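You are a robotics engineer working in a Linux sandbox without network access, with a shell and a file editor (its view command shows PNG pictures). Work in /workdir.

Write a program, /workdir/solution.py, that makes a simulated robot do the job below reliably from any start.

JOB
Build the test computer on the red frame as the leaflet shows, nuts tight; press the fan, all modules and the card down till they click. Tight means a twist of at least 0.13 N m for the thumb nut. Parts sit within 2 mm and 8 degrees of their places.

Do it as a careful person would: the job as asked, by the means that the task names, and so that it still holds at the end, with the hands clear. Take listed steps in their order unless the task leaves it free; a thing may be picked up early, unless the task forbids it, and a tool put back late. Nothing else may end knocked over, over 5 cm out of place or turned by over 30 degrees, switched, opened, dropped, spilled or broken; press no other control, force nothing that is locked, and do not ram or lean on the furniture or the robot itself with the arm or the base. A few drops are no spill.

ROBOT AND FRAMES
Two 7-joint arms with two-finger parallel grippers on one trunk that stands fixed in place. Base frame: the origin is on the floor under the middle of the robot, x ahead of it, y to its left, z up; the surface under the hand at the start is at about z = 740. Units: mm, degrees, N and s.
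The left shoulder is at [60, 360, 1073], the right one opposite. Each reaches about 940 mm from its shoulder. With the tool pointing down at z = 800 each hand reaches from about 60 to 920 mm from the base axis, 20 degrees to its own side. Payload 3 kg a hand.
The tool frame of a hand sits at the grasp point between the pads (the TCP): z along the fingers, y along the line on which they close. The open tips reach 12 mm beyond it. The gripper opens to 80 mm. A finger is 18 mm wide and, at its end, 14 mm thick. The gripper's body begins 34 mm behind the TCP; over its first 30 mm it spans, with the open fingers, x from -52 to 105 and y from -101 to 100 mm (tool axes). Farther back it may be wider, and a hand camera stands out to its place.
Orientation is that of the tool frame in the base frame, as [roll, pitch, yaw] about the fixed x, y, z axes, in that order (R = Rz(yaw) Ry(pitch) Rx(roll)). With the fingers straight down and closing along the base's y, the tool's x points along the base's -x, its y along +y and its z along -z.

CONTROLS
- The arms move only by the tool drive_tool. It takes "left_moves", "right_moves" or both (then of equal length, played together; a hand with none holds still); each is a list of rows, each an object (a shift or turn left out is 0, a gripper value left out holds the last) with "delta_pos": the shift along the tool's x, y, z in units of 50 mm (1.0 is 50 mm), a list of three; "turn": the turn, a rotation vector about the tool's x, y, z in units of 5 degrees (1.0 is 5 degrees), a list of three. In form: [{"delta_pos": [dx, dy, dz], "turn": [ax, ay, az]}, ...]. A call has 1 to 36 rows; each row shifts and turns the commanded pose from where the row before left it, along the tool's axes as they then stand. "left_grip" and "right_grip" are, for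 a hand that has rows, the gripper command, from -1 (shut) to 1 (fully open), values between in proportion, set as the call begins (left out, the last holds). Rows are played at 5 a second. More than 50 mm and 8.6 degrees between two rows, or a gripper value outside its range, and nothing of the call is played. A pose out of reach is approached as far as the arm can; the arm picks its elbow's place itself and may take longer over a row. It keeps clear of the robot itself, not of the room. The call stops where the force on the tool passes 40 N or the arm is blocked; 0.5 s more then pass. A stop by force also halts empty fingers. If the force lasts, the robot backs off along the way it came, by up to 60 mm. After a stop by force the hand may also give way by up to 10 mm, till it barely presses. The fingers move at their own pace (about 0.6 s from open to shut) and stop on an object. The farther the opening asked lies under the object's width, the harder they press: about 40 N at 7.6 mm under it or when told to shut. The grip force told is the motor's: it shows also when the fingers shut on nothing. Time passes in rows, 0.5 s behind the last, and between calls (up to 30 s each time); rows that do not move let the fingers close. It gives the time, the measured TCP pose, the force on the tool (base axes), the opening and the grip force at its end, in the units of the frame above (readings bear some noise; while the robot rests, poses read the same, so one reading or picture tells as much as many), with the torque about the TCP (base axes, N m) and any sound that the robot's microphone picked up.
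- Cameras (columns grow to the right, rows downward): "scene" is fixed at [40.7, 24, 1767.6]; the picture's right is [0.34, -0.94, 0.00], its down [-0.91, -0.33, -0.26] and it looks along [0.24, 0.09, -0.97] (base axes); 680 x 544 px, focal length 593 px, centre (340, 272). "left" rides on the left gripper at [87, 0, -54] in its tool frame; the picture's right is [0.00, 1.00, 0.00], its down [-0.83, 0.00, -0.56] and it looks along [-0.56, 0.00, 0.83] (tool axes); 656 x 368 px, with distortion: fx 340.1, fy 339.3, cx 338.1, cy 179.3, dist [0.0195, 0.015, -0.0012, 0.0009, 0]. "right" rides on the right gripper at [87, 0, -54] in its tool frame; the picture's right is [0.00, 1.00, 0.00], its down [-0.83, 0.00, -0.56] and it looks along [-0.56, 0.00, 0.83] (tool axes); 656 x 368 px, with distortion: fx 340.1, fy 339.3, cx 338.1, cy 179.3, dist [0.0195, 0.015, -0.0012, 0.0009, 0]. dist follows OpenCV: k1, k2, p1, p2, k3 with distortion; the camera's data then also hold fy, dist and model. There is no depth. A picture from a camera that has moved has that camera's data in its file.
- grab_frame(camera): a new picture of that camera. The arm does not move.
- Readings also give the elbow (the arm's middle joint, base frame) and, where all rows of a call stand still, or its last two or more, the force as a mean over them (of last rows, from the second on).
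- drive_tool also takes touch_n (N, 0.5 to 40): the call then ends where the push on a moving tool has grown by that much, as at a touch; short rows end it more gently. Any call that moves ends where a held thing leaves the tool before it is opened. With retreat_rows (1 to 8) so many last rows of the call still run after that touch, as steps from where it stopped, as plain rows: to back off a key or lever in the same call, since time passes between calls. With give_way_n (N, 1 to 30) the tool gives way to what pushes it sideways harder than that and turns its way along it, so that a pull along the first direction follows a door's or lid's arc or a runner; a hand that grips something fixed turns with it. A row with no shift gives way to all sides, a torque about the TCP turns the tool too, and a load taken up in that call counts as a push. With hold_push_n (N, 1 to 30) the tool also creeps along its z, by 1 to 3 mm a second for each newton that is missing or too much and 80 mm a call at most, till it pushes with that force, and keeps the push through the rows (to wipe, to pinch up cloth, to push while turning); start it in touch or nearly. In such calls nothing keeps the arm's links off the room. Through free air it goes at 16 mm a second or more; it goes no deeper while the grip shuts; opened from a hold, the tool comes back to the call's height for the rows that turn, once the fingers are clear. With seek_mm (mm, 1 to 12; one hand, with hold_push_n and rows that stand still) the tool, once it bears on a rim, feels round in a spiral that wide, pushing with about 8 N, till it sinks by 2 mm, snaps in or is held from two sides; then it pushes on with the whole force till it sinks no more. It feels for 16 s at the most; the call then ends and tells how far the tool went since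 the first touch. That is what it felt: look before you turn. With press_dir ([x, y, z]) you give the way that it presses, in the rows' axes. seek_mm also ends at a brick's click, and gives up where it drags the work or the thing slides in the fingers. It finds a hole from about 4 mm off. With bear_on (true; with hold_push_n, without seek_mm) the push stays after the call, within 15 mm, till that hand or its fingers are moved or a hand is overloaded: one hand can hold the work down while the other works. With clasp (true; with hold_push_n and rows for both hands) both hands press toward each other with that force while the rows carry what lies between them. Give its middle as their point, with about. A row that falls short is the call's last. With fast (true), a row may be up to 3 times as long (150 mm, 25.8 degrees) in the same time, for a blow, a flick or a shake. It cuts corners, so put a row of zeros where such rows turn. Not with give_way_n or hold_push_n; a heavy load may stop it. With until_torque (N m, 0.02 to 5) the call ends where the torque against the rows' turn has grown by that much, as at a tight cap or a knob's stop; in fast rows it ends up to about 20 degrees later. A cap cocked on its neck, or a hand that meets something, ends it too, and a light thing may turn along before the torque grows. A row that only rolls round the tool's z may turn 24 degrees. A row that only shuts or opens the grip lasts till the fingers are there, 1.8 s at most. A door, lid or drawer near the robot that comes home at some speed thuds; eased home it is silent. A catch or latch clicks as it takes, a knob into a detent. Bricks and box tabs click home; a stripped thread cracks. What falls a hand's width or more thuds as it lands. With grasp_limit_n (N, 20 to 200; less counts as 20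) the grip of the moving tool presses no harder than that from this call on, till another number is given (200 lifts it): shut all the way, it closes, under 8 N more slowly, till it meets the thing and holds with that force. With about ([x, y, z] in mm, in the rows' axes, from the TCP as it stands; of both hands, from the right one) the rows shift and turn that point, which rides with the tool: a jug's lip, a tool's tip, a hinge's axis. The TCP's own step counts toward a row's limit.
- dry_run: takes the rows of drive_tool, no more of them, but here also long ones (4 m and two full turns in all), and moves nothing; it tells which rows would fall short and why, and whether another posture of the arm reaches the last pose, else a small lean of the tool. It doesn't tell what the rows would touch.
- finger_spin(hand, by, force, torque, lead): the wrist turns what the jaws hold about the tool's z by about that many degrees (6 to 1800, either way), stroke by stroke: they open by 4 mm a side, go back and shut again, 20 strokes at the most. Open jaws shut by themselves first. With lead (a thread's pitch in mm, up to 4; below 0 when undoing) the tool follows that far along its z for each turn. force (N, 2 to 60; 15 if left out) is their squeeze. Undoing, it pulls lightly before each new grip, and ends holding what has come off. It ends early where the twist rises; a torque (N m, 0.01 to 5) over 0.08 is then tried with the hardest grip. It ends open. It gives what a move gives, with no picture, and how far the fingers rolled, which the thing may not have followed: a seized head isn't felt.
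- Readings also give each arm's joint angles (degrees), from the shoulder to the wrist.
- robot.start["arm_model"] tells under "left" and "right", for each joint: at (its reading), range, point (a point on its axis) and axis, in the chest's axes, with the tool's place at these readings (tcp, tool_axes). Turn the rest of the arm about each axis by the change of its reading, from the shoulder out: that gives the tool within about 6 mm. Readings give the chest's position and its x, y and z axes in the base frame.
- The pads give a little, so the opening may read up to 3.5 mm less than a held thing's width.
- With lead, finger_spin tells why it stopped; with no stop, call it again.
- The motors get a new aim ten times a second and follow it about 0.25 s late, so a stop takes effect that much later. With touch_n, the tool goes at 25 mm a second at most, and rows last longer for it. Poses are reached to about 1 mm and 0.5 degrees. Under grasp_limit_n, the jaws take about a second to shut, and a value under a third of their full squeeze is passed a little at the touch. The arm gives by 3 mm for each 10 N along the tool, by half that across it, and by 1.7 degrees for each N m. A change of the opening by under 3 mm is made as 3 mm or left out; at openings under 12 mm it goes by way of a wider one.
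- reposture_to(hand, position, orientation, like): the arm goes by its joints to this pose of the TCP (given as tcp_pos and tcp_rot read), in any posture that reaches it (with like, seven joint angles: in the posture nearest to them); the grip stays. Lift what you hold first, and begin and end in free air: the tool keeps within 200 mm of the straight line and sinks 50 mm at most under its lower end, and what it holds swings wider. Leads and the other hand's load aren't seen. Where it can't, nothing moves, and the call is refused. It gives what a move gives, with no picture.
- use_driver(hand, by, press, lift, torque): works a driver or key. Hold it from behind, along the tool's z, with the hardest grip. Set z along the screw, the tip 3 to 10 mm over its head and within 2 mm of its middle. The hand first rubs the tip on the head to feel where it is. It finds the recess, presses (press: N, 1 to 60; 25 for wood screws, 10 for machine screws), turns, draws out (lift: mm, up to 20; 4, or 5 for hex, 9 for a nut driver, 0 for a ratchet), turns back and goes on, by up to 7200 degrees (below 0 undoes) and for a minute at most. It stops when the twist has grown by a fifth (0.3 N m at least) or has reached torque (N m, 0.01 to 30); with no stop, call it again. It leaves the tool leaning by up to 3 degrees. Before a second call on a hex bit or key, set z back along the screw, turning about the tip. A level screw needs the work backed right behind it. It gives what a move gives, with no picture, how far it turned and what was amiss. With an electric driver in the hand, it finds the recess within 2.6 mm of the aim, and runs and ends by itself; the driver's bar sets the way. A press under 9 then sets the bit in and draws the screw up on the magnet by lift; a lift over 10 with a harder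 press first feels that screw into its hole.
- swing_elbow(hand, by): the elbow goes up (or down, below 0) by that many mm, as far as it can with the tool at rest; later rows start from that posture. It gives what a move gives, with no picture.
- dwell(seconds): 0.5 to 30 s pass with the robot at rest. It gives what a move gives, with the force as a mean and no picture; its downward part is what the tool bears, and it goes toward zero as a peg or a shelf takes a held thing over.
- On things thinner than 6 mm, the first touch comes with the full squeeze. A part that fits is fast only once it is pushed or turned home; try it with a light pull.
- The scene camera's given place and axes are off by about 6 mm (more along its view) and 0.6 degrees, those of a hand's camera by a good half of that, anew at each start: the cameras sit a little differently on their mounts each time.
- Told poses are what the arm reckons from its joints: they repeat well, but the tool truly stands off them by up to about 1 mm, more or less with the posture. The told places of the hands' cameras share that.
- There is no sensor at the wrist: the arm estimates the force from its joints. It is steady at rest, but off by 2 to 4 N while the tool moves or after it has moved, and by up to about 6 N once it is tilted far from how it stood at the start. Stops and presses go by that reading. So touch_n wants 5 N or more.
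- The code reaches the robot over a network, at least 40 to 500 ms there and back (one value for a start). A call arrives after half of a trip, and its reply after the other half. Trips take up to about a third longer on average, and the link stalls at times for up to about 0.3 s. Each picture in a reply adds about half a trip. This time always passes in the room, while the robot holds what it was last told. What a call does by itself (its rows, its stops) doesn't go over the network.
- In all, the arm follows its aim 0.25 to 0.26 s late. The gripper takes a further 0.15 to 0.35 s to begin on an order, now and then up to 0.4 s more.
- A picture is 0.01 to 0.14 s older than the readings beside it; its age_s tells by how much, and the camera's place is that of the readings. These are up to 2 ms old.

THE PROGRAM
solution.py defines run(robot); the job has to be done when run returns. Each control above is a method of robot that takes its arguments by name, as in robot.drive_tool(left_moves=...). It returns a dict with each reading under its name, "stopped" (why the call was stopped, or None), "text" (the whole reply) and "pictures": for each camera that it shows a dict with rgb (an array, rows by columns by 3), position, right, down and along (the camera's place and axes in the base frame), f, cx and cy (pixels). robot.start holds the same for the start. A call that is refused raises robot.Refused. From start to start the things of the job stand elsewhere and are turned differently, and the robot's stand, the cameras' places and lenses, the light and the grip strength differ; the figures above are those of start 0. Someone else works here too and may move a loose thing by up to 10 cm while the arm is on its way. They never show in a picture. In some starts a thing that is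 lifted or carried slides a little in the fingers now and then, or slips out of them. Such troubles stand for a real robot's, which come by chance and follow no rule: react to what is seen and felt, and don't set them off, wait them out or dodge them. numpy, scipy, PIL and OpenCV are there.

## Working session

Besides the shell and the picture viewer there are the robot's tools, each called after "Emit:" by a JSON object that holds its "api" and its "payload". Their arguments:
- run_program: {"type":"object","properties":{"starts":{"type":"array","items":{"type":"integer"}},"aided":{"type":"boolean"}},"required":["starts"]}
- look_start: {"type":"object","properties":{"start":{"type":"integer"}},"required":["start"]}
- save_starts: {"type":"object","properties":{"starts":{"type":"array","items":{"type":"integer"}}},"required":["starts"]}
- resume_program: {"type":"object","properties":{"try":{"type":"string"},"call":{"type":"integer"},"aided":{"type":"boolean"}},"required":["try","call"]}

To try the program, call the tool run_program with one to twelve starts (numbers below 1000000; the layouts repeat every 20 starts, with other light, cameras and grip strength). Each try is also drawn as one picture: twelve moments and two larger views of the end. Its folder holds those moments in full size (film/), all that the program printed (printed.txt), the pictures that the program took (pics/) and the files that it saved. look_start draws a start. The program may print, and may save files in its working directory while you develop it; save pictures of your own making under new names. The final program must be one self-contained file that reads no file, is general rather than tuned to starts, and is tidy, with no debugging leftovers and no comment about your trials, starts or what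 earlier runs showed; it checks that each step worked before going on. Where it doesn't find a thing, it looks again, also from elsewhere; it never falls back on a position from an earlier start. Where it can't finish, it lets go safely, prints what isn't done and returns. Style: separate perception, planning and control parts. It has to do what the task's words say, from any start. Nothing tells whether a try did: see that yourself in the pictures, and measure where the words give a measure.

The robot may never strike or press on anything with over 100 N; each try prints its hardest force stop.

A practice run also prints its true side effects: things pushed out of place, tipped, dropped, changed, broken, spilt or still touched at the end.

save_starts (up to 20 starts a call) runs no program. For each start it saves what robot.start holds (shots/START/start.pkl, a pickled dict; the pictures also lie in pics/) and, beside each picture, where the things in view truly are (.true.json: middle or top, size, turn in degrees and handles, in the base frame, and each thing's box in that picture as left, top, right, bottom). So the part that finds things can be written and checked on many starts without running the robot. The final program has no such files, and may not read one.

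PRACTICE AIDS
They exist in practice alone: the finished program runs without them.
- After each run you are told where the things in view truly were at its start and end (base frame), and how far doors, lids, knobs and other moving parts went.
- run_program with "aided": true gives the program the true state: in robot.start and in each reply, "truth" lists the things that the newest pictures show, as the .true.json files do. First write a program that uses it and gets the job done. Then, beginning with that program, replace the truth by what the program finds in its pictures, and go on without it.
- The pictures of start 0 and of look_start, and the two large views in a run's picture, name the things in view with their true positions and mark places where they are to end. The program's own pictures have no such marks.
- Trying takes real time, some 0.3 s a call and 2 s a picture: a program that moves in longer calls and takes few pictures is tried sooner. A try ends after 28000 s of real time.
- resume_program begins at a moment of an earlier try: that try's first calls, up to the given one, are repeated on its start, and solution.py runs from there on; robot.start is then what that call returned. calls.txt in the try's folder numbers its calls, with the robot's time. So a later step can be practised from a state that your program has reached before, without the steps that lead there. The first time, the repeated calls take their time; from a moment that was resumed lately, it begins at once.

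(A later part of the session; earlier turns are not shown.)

Emit:
{"api": "run_program", "payload": {"starts": [126,122,133,132], "aided": true}}

```text
start 126: the program ran to its end; ended at 864 s after 553 calls; force stops 8, the hardest at 58 N; side effects: none; picture: runs/031_start126/film.png
truly, at the start (base frame, mm): nylon spacer middle [422.0, 153.0, 754.0], turned 46.0 degrees; nylon spacer middle [450.0, 384.0, 746.0], turned -5.0 degrees; nylon spacer middle [322.0, 217.0, 746.0], turned -70.0 degrees; nylon spacer middle [401.0, -111.0, 754.0], turned 40.0 degrees; blue main board middle [549.0, 252.0, 770.0], turned -90.0 degrees; processor middle [391.0, 310.0, 757.0], turned -85.0 degrees; alloy heat sink middle [355.0, 85.0, 763.0], turned 25.0 degrees; test drive middle [566.0, -282.0, 783.0], turned -90.0 degrees; clock cell middle [516.0, -325.0, 758.0], turned 0.0 degrees; thumb nut middle [322.0, -294.0, 749.0], turned -103.0 degrees; thumb nut middle [323.0, -48.0, 747.0], turned -51.0 degrees; thumb nut middle [381.0, 168.0, 755.0], turned 143.0 degrees; thumb nut middle [352.0, -135.0, 755.0], turned -147.0 degrees; cooler fan middle [637.0, -345.0, 757.0], turned -5.0 degrees; green memory module middle [561.0, -180.0, 764.0], turned 0.0 degrees; green memory module middle [561.0, -226.0, 764.0], turned 0.0 degrees
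truly, at the end (base frame, mm): nylon spacer middle [449.0, -49.0, 764.0], turned 6.0 degrees; nylon spacer middle [448.0, 107.0, 764.0], turned -75.0 degrees; blue main board middle [527.0, 30.0, 785.0], turned -90.0 degrees; alloy heat sink middle [520.0, 39.0, 794.0], turned 90.0 degrees; test drive middle [527.0, -101.0, 793.0], turned -90.0 degrees; clock cell middle [483.0, 53.0, 782.0], turned -90.0 degrees; thumb nut middle [322.0, -294.0, 749.0], turned -103.0 degrees; thumb nut middle [323.0, -48.0, 747.0], turned -51.0 degrees; thumb nut middle [381.0, 168.0, 755.0], turned 143.0 degrees; thumb nut middle [352.0, -135.0, 755.0], turned -147.0 degrees; cooler fan middle [520.0, 39.0, 810.0], turned 0.0 degrees; green memory module middle [571.0, 30.0, 789.0], turned -90.0 degrees; green memory module middle [591.0, 30.0, 789.0], turned -90.0 degrees; power module middle [485.0, -22.0, 793.0], turned -90.0 degrees; network card middle [455.0, 44.0, 799.0], turned -89.0 degrees; yellow duster middle [535.0, -564.0, 762.0], its own corners [[588.0, -508.0, 741.0], [633.0, -594.0, 743.0], [503.0, -532.0, 792.0], [483.0, -489.0, 741.0]], 20% lying open

start 122: the program ran to its end; ended at 700 s after 461 calls; force stops 1, the hardest at 42 N; side effects: none; picture: runs/031_start122/film.png
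truly, at the start (base frame, mm): nylon spacer middle [394.0, 205.0, 754.0], turned 81.0 degrees; nylon spacer middle [294.0, -103.0, 754.0], turned -37.0 degrees; nylon spacer middle [295.0, 268.0, 754.0], turned 69.0 degrees; nylon spacer middle [610.0, -4.0, 746.0], turned -109.0 degrees; blue main board middle [588.0, 384.0, 766.0], turned 0.0 degrees; processor middle [341.0, 360.0, 757.0], turned -85.0 degrees; alloy heat sink middle [346.0, 272.0, 763.0], turned -93.0 degrees; test drive middle [516.0, -232.0, 783.0], turned -90.0 degrees; clock cell middle [466.0, -275.0, 758.0], turned 0.0 degrees; thumb nut middle [272.0, -160.0, 749.0], turned -91.0 degrees; thumb nut middle [354.0, 181.0, 755.0], turned -28.0 degrees; thumb nut middle [471.0, -313.0, 747.0], turned 83.0 degrees; thumb nut middle [328.0, 26.0, 755.0], turned 53.0 degrees; cooler fan middle [400.0, -279.0, 755.0], turned 19.0 degrees; green memory module middle [511.0, -130.0, 764.0], turned 0.0 degrees; green memory module middle [511.0, -176.0, 764.0], turned 0.0 degrees
truly, at the end (base frame, mm): nylon spacer middle [399.0, 0.0, 764.0], turned 73.0 degrees; nylon spacer middle [555.0, 0.0, 764.0], turned -123.0 degrees; blue main board middle [476.0, 78.0, 785.0], turned -90.0 degrees; alloy heat sink middle [470.0, 88.0, 794.0], turned -90.0 degrees; test drive middle [477.0, -52.0, 793.0], turned -90.0 degrees; clock cell middle [432.0, 102.0, 782.0], turned -90.0 degrees; thumb nut middle [272.0, -160.0, 749.0], turned -91.0 degrees; thumb nut middle [354.0, 181.0, 755.0], turned -27.0 degrees; thumb nut middle [471.0, -313.0, 747.0], turned 83.0 degrees; thumb nut middle [328.0, 26.0, 755.0], turned 53.0 degrees; cooler fan middle [470.0, 88.0, 810.0], turned 0.0 degrees; green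 memory module middle [520.0, 78.0, 789.0], turned -90.0 degrees; green memory module middle [540.0, 78.0, 789.0], turned -90.0 degrees; power module middle [434.0, 27.0, 794.0], turned -90.0 degrees; network card middle [404.0, 94.0, 800.0], turned -90.0 degrees; yellow duster middle [485.0, -514.0, 762.0], its own corners [[538.0, -458.0, 741.0], [583.0, -544.0, 743.0], [453.0, -482.0, 792.0], [433.0, -439.0, 741.0]], 20% lying open

start 133: the program ran to its end; ended at 1119 s after 652 calls; force stops 10, the hardest at 53 N; side effects: rig board on the floor; rig chip on the floor; rig sink on the floor; rig fan on the floor; rig memory0 on the floor; rig memory1 on the floor; picture: runs/031_start133/film.png
truly, at the start (base frame, mm): nylon spacer middle [299.0, -31.0, 754.0], turned -9.0 degrees; nylon spacer middle [544.0, 193.0, 754.0], turned -14.0 degrees; nylon spacer middle [361.0, 21.0, 754.0], turned 123.0 degrees; nylon spacer middle [394.0, 96.0, 754.0], turned -96.0 degrees; blue main board middle [453.0, 340.0, 763.0], turned 84.0 degrees; processor middle [341.0, 260.0, 757.0], turned -85.0 degrees; alloy heat sink middle [306.0, 191.0, 763.0], turned 14.0 degrees; test drive middle [516.0, -332.0, 783.0], turned -90.0 degrees; clock cell middle [466.0, -375.0, 758.0], turned 0.0 degrees; thumb nut middle [291.0, 253.0, 755.0], turned 53.0 degrees; thumb nut middle [293.0, -92.0, 755.0], turned -136.0 degrees; thumb nut middle [421.0, -229.0, 755.0], turned -174.0 degrees; thumb nut middle [339.0, 93.0, 755.0], turned 129.0 degrees; cooler fan middle [404.0, -387.0, 755.0], turned -86.0 degrees; green memory module middle [511.0, -230.0, 764.0], turned 0.0 degrees; green memory module middle [511.0, -276.0, 764.0], turned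 0.0 degrees
truly, at the end (base frame, mm): nylon spacer middle [398.0, 57.0, 764.0], turned -17.0 degrees; nylon spacer middle [399.0, -99.0, 764.0], turned -30.0 degrees; nylon spacer middle [554.0, -98.0, 764.0], turned 113.0 degrees; nylon spacer middle [553.0, 58.0, 764.0], turned -94.0 degrees; blue main board middle [206.0, -548.0, 17.0], turned 80.0 degrees; alloy heat sink middle [449.0, -694.0, 15.0], turned -17.0 degrees; test drive middle [478.0, -151.0, 793.0], turned -90.0 degrees; thumb nut middle [291.0, 253.0, 755.0], turned 53.0 degrees; thumb nut middle [293.0, -92.0, 755.0], turned -136.0 degrees; thumb nut middle [421.0, -229.0, 755.0], turned -174.0 degrees; thumb nut middle [339.0, 93.0, 755.0], turned 129.0 degrees; cooler fan middle [449.0, -694.0, 32.0], turned 163.0 degrees; power module middle [324.0, -288.0, 768.0], turned -90.0 degrees; yellow duster middle [485.0, -614.0, 762.0], its own corners [[538.0, -558.0, 741.0], [583.0, -643.0, 743.0], [453.0, -582.0, 792.0], [433.0, -539.0, 741.0]], 20% lying open; lens brush middle [661.0, -535.0, 783.0], turned -90.0 degrees; bottle cap middle [661.0, -605.0, 755.0], turned -90.0 degrees
Stopped: no card is in sight and within reach. Not put in: card, power module.

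start 132: the program ran to its end; ended at 348 s after 189 calls; force stops 0; side effects: none; picture: runs/031_start132/film.png
truly, at the start (base frame, mm): nylon spacer middle [303.0, -155.0, 754.0], turned -7.0 degrees; nylon spacer middle [542.0, 28.0, 754.0], turned 2.0 degrees; nylon spacer middle [222.0, 173.0, 746.0], turned 175.0 degrees; nylon spacer middle [434.0, 96.0, 754.0], turned 31.0 degrees; blue main board middle [487.0, 246.0, 770.0], turned 2.0 degrees; processor middle [291.0, 260.0, 757.0], turned -85.0 degrees; alloy heat sink middle [310.0, 188.0, 763.0], turned -7.0 degrees; test drive middle [466.0, -332.0, 783.0], turned -90.0 degrees; clock cell middle [416.0, -375.0, 758.0], turned 0.0 degrees; thumb nut middle [288.0, -189.0, 755.0], turned -163.0 degrees; thumb nut middle [366.0, -290.0, 755.0], turned -178.0 degrees; thumb nut middle [305.0, 86.0, 755.0], turned 148.0 degrees; thumb nut middle [340.0, -202.0, 755.0], turned 116.0 degrees; cooler fan middle [349.0, -349.0, 755.0], turned 169.0 degrees; green memory module middle [461.0, -230.0, 764.0], turned 0.0 degrees; green memory module middle [461.0, -276.0, 764.0], turned 0.0 degrees
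truly, at the end (base frame, mm): nylon spacer middle [504.0, -100.0, 764.0], turned -16.0 degrees; nylon spacer middle [542.0, 28.0, 754.0], turned 2.0 degrees; nylon spacer middle [348.0, 55.0, 764.0], turned -178.0 degrees; nylon spacer middle [504.0, 56.0, 764.0], turned 35.0 degrees; blue main board middle [487.0, 246.0, 770.0], turned 2.0 degrees; processor middle [291.0, 260.0, 757.0], turned -85.0 degrees; alloy heat sink middle [310.0, 188.0, 763.0], turned -7.0 degrees; test drive middle [466.0, -332.0, 783.0], turned -90.0 degrees; clock cell middle [416.0, -375.0, 758.0], turned 0.0 degrees; thumb nut middle [288.0, -189.0, 755.0], turned -163.0 degrees; thumb nut middle [366.0, -290.0, 755.0], turned -178.0 degrees; thumb nut middle [305.0, 86.0, 755.0], turned 148.0 degrees; thumb nut middle [340.0, -202.0, 755.0], turned 116.0 degrees; cooler fan middle [349.0, -349.0, 755.0], turned 169.0 degrees; green memory module middle [461.0, -230.0, 764.0], turned 0.0 degrees; green memory module middle [461.0, -276.0, 764.0], turned 0.0 degrees
Stopped: no spacer is in sight and within reach. Not put in: spacer, board, thumb nut, thumb nut, thumb nut, thumb nut, processor, clock cell, heat sink, fan, memory module, memory module, drive, card, power module.
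```

```bash
cd /workdir && sed -n '/step 9 /,$p' runs/031_start126/log.txt | cut -c1-150 | grep -v -E "^ *[0-9]+ +[0-9]+ +(reloc|base)" | sed 's/  */ /g' | head -120
```

```text
 148 249 === step 9 processor real 318
 148 249 take processor [390.7 310.9 757.2] t1 left cost 1.4 lean 1 open 51 
 157 264 closed gap 36.2 [ 0.4 -0.4 -0.6] F [3.2 0.5 2. ]
 162 271 held 0.55 [ 0.5 -0.1 0.1 0. 2.5 0. ] [ 0.9 -0.1 10.4]
 164 275 held 0.46 [ 0.1 -0. -0.1 -0. 0.2 0.1] [ 0.9 -0.1 10.3]
 170 284 touch_down 1 left 6.6 (-0.1 -0.2|0.0 0.0 0.34) -> left 0.0 (-0.4 -0.1|0.0 0.1 0.34) F[ 2.4 1. -0.6] gap 36.2
 174 288 sits True 0.38 [0.1 0. 0.2] t0.3 TRUE[1.2 0.5 0. ] t0 y-90.0
 174 288 === step 10 clock cell real 369
 174 288 take cell [ 517.2 -324.9 755.2] t0 right cost 7.3 lean 22 open 16 
 185 308 closed gap 2.0 [ 0.4 0.3 -0.4] F [-0.3 -0.3 -0.6]
 190 318 held 0.39 [-0.1 -0. -0.1 -0. -0. -0. ] [ 4.5 -0. 28.3]
 192 321 held 0.25 [-0.1 0. -0. 0. 0. 0. ] [ 4.4 -0. 28.3]
 194 326 touch_down 1 left 10.7 (0.4 -0.0|-0.3 -0.3 0.30) -> left -0.2 (0.8 0.5|-0.2 -0.3 0.20) F[-2.2 -0.1 1. ] gap 2.0
 198 330 sits False 0.02 [-0. 0. 0.] t30.0 TRUE[ 0.5 -0.5 -1. ] t34 y-90.0
 202 337 sits True 0.67 [ 0. -0.3 0.2] t30.2 TRUE[ 0.2 -0.6 -1.4] t34 y-90.0
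 202 337 === step 11 heat sink real 434
 202 337 take sink [355.1 85.8 760.9] t1 right cost 0.4 lean 1 open 63 
 212 352 closed gap 49.3 [0.5 0.4 0.1] F [-2.8 -0.1 0.1]
 217 359 held 0.56 [-0.6 0. -1.6 0. -1.1 0. ] [-0. 0. 27.5]
 219 363 held 0.71 [ 0. -0. -0.1 0. -0.1 0. ] [ 0. 0. 27.5]
 222 369 touch_down 1 left 12.5 (-0.2 -0.4|-0.2 0.1 -0.20) -> left -0.1 (0.2 0.3|0.1 0.3 -0.11) F[-1.9 -1.1 7.8] gap 49.3
 223 370 relieve 1 left -0.1 (0.2 0.2|0.3 0.2 -0.21) F[-2. 0.7 3.4] gap 49.3
 227 375 sits True 0.51 [ 0.1 0. -0.2] t0.5 TRUE[-0.1 -0.8 -1.1] t0 y90.0
 227 375 === step 12 fan real 481
 227 375 take fan [ 638.8 -346.1 752.1] t14 right cost 4.4 lean 14 open 56 
 237 390 closed gap 49.1 [-0.5 -0.3 -0.6] F [-2.2 -0.3 -1.1]
 242 396 held 0.68 [-0.8 -0.1 0.7 0.2 -0.2 -0.1] [-1.2 -0.1 18.2]
 244 400 held 0.74 [-0.1 -0. 0.1 0.1 0. 0.1] [-1.4 -0.1 18.3]
 250 410 touch_down 1 left 9.7 (-0.1 -0.4|0.2 -0.3 0.07) -> left -0.1 (0.8 1.0|0.2 -0.4 0.07) F[-2.6 -0.3 9.1] gap 49.1
 253 414 ! drive_tool ['heard: snap']
 253 414 bear 3 left -1.6 (0.6 1.3|0.3 -0.6 0.17) F[-3.3 -2.7 25.4] gap 49.1
 256 417 relieve 3 left -0.9 (0.6 0.2|0.2 -0.4 0.07) F[-1.3 0. 2.8] gap 49.1
 260 422 sits True 0.78 [ 0.1 0. -0.7] t0.3 TRUE[-0. 0. -0.8] t0 y0.0
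 260 422 === step 13 memory module real 554
 260 422 take module [ 561.4 -180.3 763.9] t0 right cost 2.1 lean 0 open 18 
 269 438 closed gap 4.8 [-0.2 -0. 0.1] F [-1. 0.8 1.2]
 274 446 held 0.54 [-0.1 0. -0.1 -0. 0. 0.2] [ 0.2 0. 39.6]
 276 450 held 0.54 [-0. -0. -0.1 -0. -0. -0.1] [ 0.2 -0. 39.5]
 282 458 touch_down 1 left 10.0 (-0.1 0.2|0.1 -0.1 -0.38) -> left 4.7 (0.5 0.4|-0.0 0.0 -0.38) F[-0.9 0.7 1.1] gap 4.8
 291 470 bear 9 left 0.9 (0.8 0.9|0.8 -0.7 -0.39) F[-4.6 -4. 36.4] gap 4.8
 292 471 ! drive_tool ['stopped in row 2 (right hand): the force on the tool passed its limit at 45 N (the readings are from after the stop); the c
 299 480 bear 7 left 0.9 (1.5 1.2|1.2 -1.3 -0.30) F[-6.4 -2.7 36.1] gap 4.8
 300 481 ! drive_tool ['stopped in row 2 (right hand): the force on the tool passed its limit at 49 N (the readings are from after the stop); the c
 308 491 bear 8 left 0.5 (1.8 1.5|1.6 -1.9 -0.31) F[-5.3 -1.4 36.9] gap 4.8
 309 492 ! drive_tool ['stopped in row 2 (right hand): the force on the tool passed its limit at 54 N (the readings are from after the stop); the c
 310 493 relieve 1 left 0.8 (1.8 1.0|1.6 -1.8 -0.31) F[-4.6 -2.1 0.1] gap 4.8
 313 497 TROUBLE Trouble the memory module does not get fast
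 315 498 sits True 0.60 [-0.2 -0.1 -0.5] t0.5 TRUE[-0.5 0.3 -2.4] t2 y-90.0
 319 506 closed gap 4.8 [ 1.4 3.8 30. ] F [-0.8 0.9 0. ]
 319 506 TROUBLE Lost something is in the way to the memory module
 325 514 stock - [] + n 18
 327 516 sits True 0.62 [ 0.4 0. -0.6] t0.8 TRUE[ 0.6 0.3 -2.3] t2 y-90.0
 331 524 closed gap 4.8 [-0.4 -0.2 0. ] F [-2.7 -0.6 0.6]
 338 533 ! drive_tool ['heard: snap']
 338 533 bear 7 left 1.5 (0.4 1.5|0.5 -0.7 0.03) F[-2.2 1.5 28.9] gap 4.8
 341 536 relieve 3 left 1.8 (-1.1 0.4|0.4 -0.2 0.07) F[-0.6 2.1 4.4] gap 4.8
 345 541 sits True 0.65 [-0.1 0.4 1.2] t0.4 TRUE[-0.5 -0. 0.5] t0 y-90.0
 345 541 === step 14 memory module real 846
 345 541 take module [ 560.8 -225.8 764.1] t0 right cost 3.6 lean 0 open 18 
 355 557 closed gap 4.8 [-0.5 0.2 -0.7] F [-1. 0.7 0.5]
 360 565 held 0.58 [-0.2 0. -0.1 -0. 0.2 0.1] [ 0.2 0. 38.8]
 362 569 held 0.55 [-0.1 -0. -0.1 0.1 -0.1 -0.1] [ 0.1 -0. 38.7]
 364 574 touch_down 1 left 10.5 (0.3 0.0|0.2 -0.1 0.05) -> left 5.0 (1.0 0.9|0.2 -0.1 0.05) F[-0.1 1.1 -0.1] gap 4.8
 370 581 bear 6 left 4.1 (2.1 2.0|0.6 -0.5 0.15) F[-3.4 -1. 23.1] gap 4.8
 374 586 bear 4 left 2.0 (1.6 1.9|0.9 -0.7 0.05) F[-5.6 -4. 36.5] gap 4.8
 375 587 ! drive_tool ['stopped in row 2 (right hand): the force on the tool passed its limit at 44 N (the readings are from after the stop); the c
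 383 597 bear 8 left 1.8 (2.1 2.2|1.4 -1.4 0.04) F[-6. -2.3 36.3] gap 4.8
 384 598 ! drive_tool ['stopped in row 2 (right hand): the force on the tool passed its limit at 51 N (the readings are from after the stop); the c
 392 608 bear 8 left 1.5 (2.7 2.5|1.9 -2.1 0.02) F[-4.7 0.1 36.2] gap 4.8
 393 610 ! drive_tool ['stopped in row 2 (right hand): the force on the tool passed its limit at 58 N (the readings are from after the stop); the c
 394 611 relieve 1 left 1.8 (2.4 2.1|1.9 -2.0 0.02) F[-3.9 -1.3 -0.9] gap 4.8
 397 615 TROUBLE Trouble the memory module does not get fast
 399 616 sits True 0.67 [ 0.7 -0.3 0. ] t1.4 TRUE[-0. 0.5 -0.7] t3 y-90.0
 408 629 closed gap 4.8 [-0.1 0.1 0.1] F [ 0.4 -0.6 -2.4]
 418 642 bear 10 left 0.9 (1.1 1.1|0.8 -1.2 -0.06) F[-0.7 0.6 37.2] gap 4.8
 419 643 ! drive_tool ['stopped in row 2 (right hand): the force on the tool passed its limit at 45 N (the readings are from after the stop); the c
 427 653 bear 8 left 0.7 (2.1 1.5|1.3 -2.1 -0.08) F[-2.8 -2. 36.6] gap 4.8
 428 654 ! drive_tool ['stopped in row 2 (right hand): the force on the tool passed its limit at 47 N (the readings are from after the stop); the c
 435 663 ! drive_tool ['heard: snap']
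 435 663 bear 7 left -1.4 (2.6 2.1|1.4 -2.8 0.00) F[-2.4 0.8 30.4] gap 5.0
 438 667 relieve 3 left -0.9 (0.9 0.9|1.3 -2.3 0.02) F[1.3 1.5 1.1] gap 4.9
 442 671 sits True 0.54 [-0.4 0.4 1.3] t0.9 TRUE[-0.2 0.3 1.1] t1 y-90.0
 442 671 === step 15 drive real 1222
 442 671 take drive [ 566.3 -281.6 783.7] t0 right cost 0.0 lean 0 open 20 
 451 686 closed gap 7.0 [ 0.8 0. -0. ] F [-1.1 -0.2 -0.2]
 454 689 held 0.68 [-0.5 -0. -0. 0.1 -0.2 -0.1] [-1. -0. 63.9]
 456 693 held 0.51 [-0. 0. -0. -0. -0.1 0. ] [-1. -0. 63.9]
 460 699 touch_down 1 left 19.0 (0.5 -0.1|0.1 -0.2 0.26) -> left 1.0 (0.5 0.3|-0.0 0.0 0.06) F[-3. -3.4 11.5] gap 7.0
 462 702 relieve 2 left 1.0 (-0.2 -0.4|0.1 0.0 -0.04) F[-0.7 0.3 0. ] gap 7.0
 466 706 sits False 0.21 [ 0.2 -0.3 0. ] t0.4 TRUE[ 0.9 -0.1 0.2] t0 y-90.0
 470 715 sits True 0.80 [ 0.2 0.2 -0.2] t0.4 TRUE[ 0.5 0.5 -0.2] t0 y-90.0
 470 715 === step 16 card real 1277
 470 715 take card [ 469.4 -311.5 753.7] t90 right cost 10.9 lean 5 open 33 handover
 477 728 closed gap 18.8 [-0.2 -0.2 -0.4] F [-1.2 0.9 0. ]
 481 735 held 0.57 [-0.1 0.1 -0.5 -0.6 0.4 0.2] [45. 32.1 12.5]
 492 753 closed gap 1.0 [-0. -0.3 0.2] F [ 2.9 0.6 -1.8]
 499 765 held 0.62 [-0.4 -0.1 -0.1 -0.1 -0.4 -0.1] [27.8 -0.1 50.8]
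 501 769 held 0.70 [-0. -0. -0. 0. -0. -0.1] [27.8 -0.1 50.8]
 503 773 touch_down 1 left 10.3 (-0.3 0.2|0.1 0.1 -0.19) -> left 6.9 (0.7 -0.4|0.3 0.2 -0.19) F[0.8 2.1 1.8] gap 1.0
 504 790 ! drive_tool ['the left tool went since the first touch: [-1.3, -3.6, -3.1]']
 504 790 after seek True left 3.9 (-0.3 -3.4|0.6 -0.4 -0.80) F[3.5 3. 4.5] gap 1.0
 509 796 sits True 0.59 [-0.5 -0. 1.2] t0.8 
 513 803 closed gap 1.0 [-0.1 0.4 -0.1] F [ 1.1 1.2 -0.8]
 518 810 ! drive_tool ['heard: snap']
 518 810 bear 5 left -1.1 (1.0 -0.8|-0.3 -0.5 -0.09) F[-0.6 5.4 25.6] gap 1.0
 520 812 relieve 2 left -1.0 (-0.2 0.3|-0.3 -0.4 -0.09) F[ 2.8 -0.1 3.3] gap 1.0
 524 816 sits True 0.75 [-0.2 -0.1 0.7] t0.3 
 524 816 === step 17 power module real 1517
 524 816 take module [ 373.8 -237.4 768.3] t0 right cost 1.1 lean 0 open 23 
 533 832 closed gap 9.4 [ 0. -0.1 -0.6] F [-0.4 1.2 0.7]
 538 839 held 0.63 [ 0.5 0. 0. -0.1 0.6 0.1] [ 0.5 0. 35.4]
 540 842 held 0.59 [ 0.1 0. 0.1 -0.1 0.4 0.1] [ 0.7 0.1 35.5]
 543 848 touch_down 1 left 13.0 (0.3 -0.2|-0.1 -0.1 0.07) -> left 6.4 (0.4 -0.0|-0.1 -0.0 0.07) F[ 0. -0.2 -3. ] gap 9.4
 546 852 ! drive_tool ['heard: snap']
 546 852 bear 3 left 1.7 (1.1 0.4|0.1 -0.3 0.07) F[-1.7 0.1 8.9] gap 9.4
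 547 853 relieve 1 left 1.8 (0.9 0.4|0.0 -0.3 0.07) F[-0.2 1.5 3.3] gap 9.4
 551 858 sits True 0.49 [0. 0.2 1.5] t0.6 
 553 864 END real 1600
```

```bash
cd /workdir && f(){ sed -n "/step $2 /,/step $3 /p" runs/$1/log.txt | grep -v -E "^ *[0-9]+ +[0-9]+ +(reloc|base|held|take|closed|===)" | sed 's/  */ /g;s/the force on the tool passed its limit//' | cut -c1-125; }; f 031_start133 13 15 | head -40; echo; f 031_start122 13 99 | head -60
```

```text
 280 469 touch_down 1 left 10.4 (-0.1 0.3|0.1 0.1 0.17) -> left 5.8 (0.7 0.2|0.1 0.1 0.17) F[-0.2 0.6 -1.4] gap 4.6
 286 477 bear 6 left 2.8 (1.1 0.6|0.6 -0.4 0.17) F[-3.3 -0.7 22.3] gap 4.6
 291 483 bear 5 left 1.1 (0.9 0.9|0.9 -0.7 0.16) F[-3.9 0.2 36.1] gap 4.6
 292 484 ! drive_tool ['stopped in row 2 (right hand):  at 46 N (the readings are from after the stop); the commande']
 299 493 bear 7 left 1.0 (1.4 1.2|1.3 -1.3 0.15) F[-5.3 -1.3 36.3] gap 4.6
 300 494 ! drive_tool ['stopped in row 2 (right hand):  at 53 N (the readings are from after the stop); the commande']
 307 502 bear 7 left 0.8 (1.8 1.4|1.6 -1.9 0.13) F[-5.7 -1.2 37.3] gap 4.6
 308 503 ! drive_tool ['stopped in row 2 (right hand):  at 50 N (the readings are from after the stop); the commande']
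 311 507 TROUBLE Trouble the memory module does not get fast
 313 508 sits True 0.62 [ 0. -0.1 1. ] t1.0 TRUE[-0.4 0.1 -0.3] t2 y-90.0
 323 523 bear 6 left 2.1 (0.6 0.7|0.7 -0.5 -0.24) F[-7.2 -4.6 36.3] gap 4.6
 324 524 ! drive_tool ['stopped in row 2 (right hand):  at 45 N (the readings are from after the stop); the commande']
 332 534 ! drive_tool ['heard: snap']
 332 534 bear 8 left 0.1 (0.7 1.0|0.7 -1.2 -0.14) F[-3.3 1.8 32.1] gap 4.6
 335 538 relieve 3 left 0.2 (-0.9 0.1|0.7 -0.7 -0.14) F[-0.4 1.7 2.9] gap 4.6
 339 542 sits True 0.62 [-0.3 0.3 1.3] t0.6 TRUE[-0.6 0.3 1.3] t1 y-90.0
 359 575 touch_down 1 left 10.3 (-0.1 0.1|-0.0 0.1 0.12) -> left 5.5 (0.7 0.6|-0.0 0.1 0.12) F[-2.5 1.3 -1.2] gap 4.6
 365 583 bear 6 left 2.7 (1.9 1.3|0.4 -0.5 0.22) F[-4.3 -0.2 24.3] gap 4.6
 369 588 bear 4 left 0.5 (1.6 1.8|0.7 -0.6 0.12) F[-5.3 -1.4 36.7] gap 4.6
 370 589 ! drive_tool ['stopped in row 2 (right hand):  at 47 N (the readings are from after the stop); the commande']
 378 598 bear 8 left 0.4 (2.2 2.2|1.3 -1.3 0.11) F[-6.4 -0.7 37.8] gap 4.6
 379 599 ! drive_tool ['stopped in row 2 (right hand):  at 50 N (the readings are from after the stop); the commande']
 385 607 bear 6 left 0.4 (2.6 2.5|1.6 -1.7 -0.00) F[-7.2 -1.7 36.6] gap 4.6
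 386 608 ! drive_tool ['stopped in row 2 (right hand):  at 51 N (the readings are from after the stop); the commande']
 387 609 relieve 1 left 1.4 (2.1 2.0|1.6 -1.7 -0.00) F[-4.2 1.3 -1.6] gap 4.6
 390 613 TROUBLE Trouble the memory module does not get fast
 392 614 sits True 0.69 [ 0.8 -0.1 1.4] t1.5 TRUE[0.6 1. 0.4] t3 y-90.0
 403 630 bear 7 left 2.3 (1.1 0.4|0.6 -0.7 0.32) F[-5.9 -3.7 36.7] gap 4.6
 404 631 ! drive_tool ['stopped in row 2 (right hand):  at 44 N (the readings are from after the stop); the commande']
 411 640 bear 7 left 2.1 (1.8 0.7|1.1 -1.6 0.20) F[-5.8 -1.1 37.1] gap 4.6
 412 641 ! drive_tool ['stopped in row 2 (right hand):  at 49 N (the readings are from after the stop); the commande']
 418 648 bear 6 left 2.0 (2.1 0.9|1.4 -2.0 0.19) F[-6.8 -2.9 36.5] gap 4.6
 419 649 ! drive_tool ['stopped in row 2 (right hand):  at 46 N (the readings are from after the stop); the commande']
 422 653 TROUBLE Trouble the memory module does not get fast
 424 654 sits True 0.70 [ 0.7 -0.2 0.9] t1.4 TRUE[ 0.3 0.4 -0.5] t2 y-90.0
 436 672 ! drive_tool ['heard: snap']
 436 672 bear 7 left 0.5 (1.0 0.9|0.1 -0.9 -0.18) F[-0.7 0.5 31.1] gap 4.6
 439 676 relieve 3 left 0.4 (-0.5 -0.4|0.1 -0.2 -0.18) F[-1.1 -0.4 5.3] gap 4.6
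 443 680 sits True 0.52 [-0.3 0.4 1.3] t0.6 TRUE[-0.4 0.4 1.1] t1 y-90.0

 266 416 touch_down 1 left 10.4 (-0.4 0.1|0.1 0.2 -0.16) -> left 5.5 (0.4 0.3|0.1 0.2 -0.16) F[-0.7 0.7 -1. ] gap 4.6
 272 423 bear 6 left 2.0 (1.0 0.7|0.6 -0.2 -0.16) F[-1.5 -0.1 17.2] gap 4.6
 278 430 bear 6 left 0.4 (1.3 1.3|0.9 -0.6 -0.17) F[-3.2 -0.4 36.2] gap 4.6
 279 430 ! drive_tool ['heard: snap', 'stopped in row 2 (right hand):  at 42 N (the readings are from after the stop); the co
 283 434 sits True 0.71 [0.3 0.4 1.6] t0.7 TRUE[-0.2 0.4 1.2] t1 y-90.0
 302 464 touch_down 1 left 10.2 (0.2 -0.1|-0.0 -0.2 -0.24) -> left 2.4 (0.4 0.4|-0.1 -0.2 -0.24) F[-2.9 -2.3 1.4] gap 4.6
 308 471 ! drive_tool ['heard: snap']
 308 471 bear 6 left -0.8 (0.8 1.4|0.6 -0.8 -0.24) F[-7.5 -4.2 30.7] gap 4.6
 311 474 relieve 3 left -0.4 (-0.7 0.3|0.4 -0.4 -0.34) F[-2.1 -2. 4.9] gap 4.6
 315 478 sits True 0.69 [0.1 0.2 1.1] t0.3 TRUE[-0. 0.5 1.4] t0 y-90.0
 333 505 touch_down 1 left 19.2 (-0.4 -0.1|-0.2 0.0 0.01) -> left 0.9 (0.1 -0.0|-0.0 -0.1 -0.18) F[-1.7 -0.7 1.2] gap 7.0
 337 509 sits True 0.34 [ 0.4 -0. -0.4] t0.7 TRUE[1.3 0.4 0.2] t0 y-90.0
 349 532 TROUBLE Lost the fingers missed the card
 355 539 stock - [] + n 18
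 405 624 touch_down 1 left 10.4 (0.0 -0.2|0.1 -0.2 -0.10) -> left 4.8 (0.1 0.1|0.1 -0.3 0.40) F[ 0.3 -0.6 0. ] gap 0.9
 409 629 bear 4 left 0.4 (0.8 -1.5|-0.0 -0.4 0.40) F[-1.5 -3.9 14.1] gap 0.9
 411 631 relieve 2 left 0.5 (-0.0 -1.3|-0.2 -0.3 0.40) F[-0.7 -1.9 4.4] gap 0.9
 416 636 sits True 0.44 [-0.2 -0.6 0.2] t1.0 
 425 649 ! drive_tool ['heard: snap']
 425 649 bear 3 left -0.4 (1.1 -1.2|-0.4 -0.3 -0.11) F[-2.4 1. 24.5] gap 0.9
 427 651 relieve 2 left -0.1 (-0.2 -0.3|-0.4 -0.2 -0.11) F[ 0.6 -2.5 3.8] gap 0.9
 431 655 sits True 0.70 [-0.1 -0.3 0.8] t0.6 
 452 688 touch_down 1 left 12.9 (-0.1 -0.3|-0.0 -0.1 -0.43) -> left 4.2 (0.1 0.4|-0.0 -0.1 -0.33) F[-1.5 0.4 -2.4] gap 9.2
 454 690 ! drive_tool ['heard: snap']
 454 690 bear 2 left 2.4 (0.4 0.7|0.1 -0.2 -0.42) F[-3.1 -0.4 7.3] gap 9.2
 455 691 relieve 1 left 2.4 (0.4 0.6|0.1 -0.2 -0.42) F[-2.2 0.7 2.6] gap 9.2
 459 695 sits True 0.54 [-0.1 0.6 1.6] t1.2 
 461 700 END real 1079
```

```bash
cd /workdir && f(){ sed -n "/step $2 /,/step $3 /p" runs/$1/log.txt | sed 's/  */ /g;s/the force on the tool passed its limit//' | cut -c1-135; }; f 031_start133 16 99 | head -34; echo;  f 031_start122 16 17 | head -32; echo; tail -22 runs/031_start132/log.txt | cut -c1-150 | head -8
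```

```text
 470 722 === step 16 card real 1311
 470 722 take card [ 389.8 -274.5 774.4] t0 right cost 0.3 lean 0 open 14 
 473 729 reloc card 0.76 [ 0.3 1. -0.1 0.1 1.7 -0. ] t1 
 475 731 reloc card 0.69 [ 0.3 0.2 -0.2 -0.1 -0.2 -0.3] t1 
 480 737 closed gap 0.8 [-0.4 0.2 -0.1] F [-4.4 2. 0.1]
 485 744 held 0.56 [ 0. -0. 0. 0. -0.2 0. ] [ 5.3 -0. 50.9]
 485 744 base board 0.72 [-0.1 0.3 0.1 0. ] total [0.2 0.6 0.7 0.3]
 487 747 held 0.50 [ 0.1 0.1 0. 0. -0.2 0.1] [ 5.4 0.1 50.9]
 487 747 base board 0.63 [ 0. 0. -0.1 0. ] total [0.2 0.7 0.6 0.3]
 496 758 ! drive_tool ['heard: snap']
 496 758 touch_down 1 left 10.8 (0.0 1.3|0.1 -0.1 -0.13) -> left 6.1 (0.8 2.8|0.8 -0.1 -0.13) F[-2.1 -0.2 -0.1] gap 0.5
 497 776 ! drive_tool ['the right tool went since the first touch: [-3.1, -1.1, -0.4]']
 497 776 after seek False left 5.6 (-0.4 1.0|-0.7 -1.4 0.38) F[-0.7 -0.1 9.2] gap 0.5
 500 778 held 0.43 [18.7 -0. -6.2 -0. 23.4 -0.1] [24.1 0.1 44.7]
 500 778 base board 0.17 [0.7 0.9 0.3 0.1] total [0.9 1.6 0.9 0.4]
 500 778 TROUBLE Astray the computer is not where it was
 501 778 held 0.44 [ 0. 0. -0. -0. -0. -0.] [24.1 0.1 44.7]
 510 798 held 0.56 [ 0.2 -0.1 0. -0.1 -0.3 0. ] [24.3 -0. 44.8]
 517 808 take card [ 391.9 -272.5 773.7] t0 left cost 1.8 lean 0 open 14 
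 521 818 reloc card 0.16 [-0.9 -1.6 0.7 0.3 0.3 1.7] t0 
 523 820 reloc card 0.06 [-1. 0.3 -0.9 0.1 -0.5 -0.8] t0 
 523 820 TROUBLE Lost the card is not where it was seen
 529 830 stock - [] + card(392,-272 t1 s43) n 17
 535 841 stock - ['card'] + card(396,-263 t3 s38) n 17
 543 874 stock - [] + n 17
 543 874 take card [ 396.5 -263.9 779.9] t3 right cost 3.5 lean 6 open 14 
 547 883 reloc card 0.73 [-5.4 3. 11.4 4.7 3.9 0.7] t6 
 547 883 take card [ 392.8 -263.1 791.1] t6 right cost 1.1 lean 0 open 14 
 549 884 reloc card 0.67 [-0.3 -6.7 4.7 -3.3 -0.1 -0.2] t3 
 551 887 reloc card 0.61 [ 0. -0.1 0.1 -0.3 -0. -0. ] t3 
 553 890 closed gap 0.8 [-0.1 -0. -0. ] F [-1.8 1.7 0. ]
 558 896 held 0.41 [-7.1 0.1 -1.4 0. -7.1 -0. ] [-8.2 0.1 51.4]
 558 896 base board 0.09 [-0.9 0.8 0.1 -0.1] total [-0.6 1.4 -0.7 0.4]
 558 896 TROUBLE Astray the computer is not where it was

 337 509 === step 16 card real 823
 337 509 take card [ 274.2 -263.6 750.7] t70 right cost 24.4 lean 18 open 33 rest 
 341 523 reloc card 0.73 [-0.8 -0.3 1.3 -1.6 2.2 -0.5] t72 
 343 525 reloc card 0.56 [ 0. 0. -0.3 -0.1 -0.3 0.1] t72 
 349 532 closed gap 0.0 [ 8.4 -0.9 24.2] F [-0.8 -0.4 -0.2]
 349 532 TROUBLE Lost the fingers missed the card
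 355 539 stock - [] + n 18
 355 539 take card [ 273.7 -263.8 750.9] t72 right cost 27.9 lean 42 open 29 rest 
 358 552 reloc card 0.67 [ 0.7 0.7 -0.5 1.2 1.4 -0.8] t73 
 360 555 reloc card 0.52 [ 0.1 -0.1 -0.5 -0.4 -1. -0. ] t72 
 365 560 closed gap 15.0 [ 0.3 -0.5 0.4] F [-2.2 0.6 -1.5]
 370 567 held 0.48 [ 0.1 0.1 -0.3 -0.4 0.2 0.3] [-31.4 40.1 -3.8]
 373 572 take card [ 335.5 -102.2 754.8] t89 right cost 10.6 lean 0 open 33 handover
 377 579 reloc card 0.69 [-0.7 -0.5 -1.3 -2.6 -5.6 0.2] t89 
 379 581 reloc card 0.57 [ 0. 0.1 -0.2 0. 0.2 0.1] t89 
 381 584 closed gap 18.7 [ 0.4 -0.3 -0.2] F [-1.9 0.4 0.7]
 385 590 held 0.55 [-0. 0. -0.1 -0.5 0.2 0.2] [45.1 32. 13.5]
 393 603 closed gap 0.9 [ 0. -0.1 0.3] F [-1.3 -0.8 -0.3]
 400 616 held 0.57 [0. 0. 0. 0. 0.2 0. ] [28.2 0. 51.1]
 400 616 base board 0.73 [-0.8 0.6 -0. 0.1] total [-0.7 0.1 -0.1 0. ]
 402 620 held 0.61 [ 0.2 0. 0. -0. 0.2 -0. ] [28.3 0. 51.1]
 402 620 base board 0.68 [ 0.1 -0.1 -0.1 -0. ] total [-0.7 0. -0.2 -0. ]
 405 624 touch_down 1 left 10.4 (0.0 -0.2|0.1 -0.2 -0.10) -> left 4.8 (0.1 0.1|0.1 -0.3 0.40) F[ 0.3 -0.6 0. ] gap 0.9
 409 629 bear 4 left 0.4 (0.8 -1.5|-0.0 -0.4 0.40) F[-1.5 -3.9 14.1] gap 0.9
 411 631 relieve 2 left 0.5 (-0.0 -1.3|-0.2 -0.3 0.40) F[-0.7 -1.9 4.4] gap 0.9
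 416 636 base board 0.64 [0.1 0.9 0.3 0. ] total [-0.6 1. 0.1 -0. ]
 416 636 sits True 0.44 [-0.2 -0.6 0.2] t1.0 
 422 646 closed gap 0.9 [ 0.1 0.1 -0.1] F [-1.1 -1.2 0.5]
 425 649 ! drive_tool ['heard: snap']
 425 649 bear 3 left -0.4 (1.1 -1.2|-0.4 -0.3 -0.11) F[-2.4 1. 24.5] gap 0.9
 427 651 relieve 2 left -0.1 (-0.2 -0.3|-0.4 -0.2 -0.11) F[ 0.6 -2.5 3.8] gap 0.9
 431 655 base board 0.62 [-0.2 0. -0.3 0. ] total [-0.8 1. -0.2 0. ]

 128  220   TROUBLE Trouble no spacer is in sight and within reach
 134  233   stock - [] +  n 18
 134  233   TROUBLE Trouble no spacer is in sight and within reach
 140  245   stock - [] +  n 18
 140  245   TROUBLE Trouble no spacer is in sight and within reach
 146  257   stock - [] +  n 18
 146  257   TROUBLE Trouble no spacer is in sight and within reach
 152  269   stock - [] +  n 18
```

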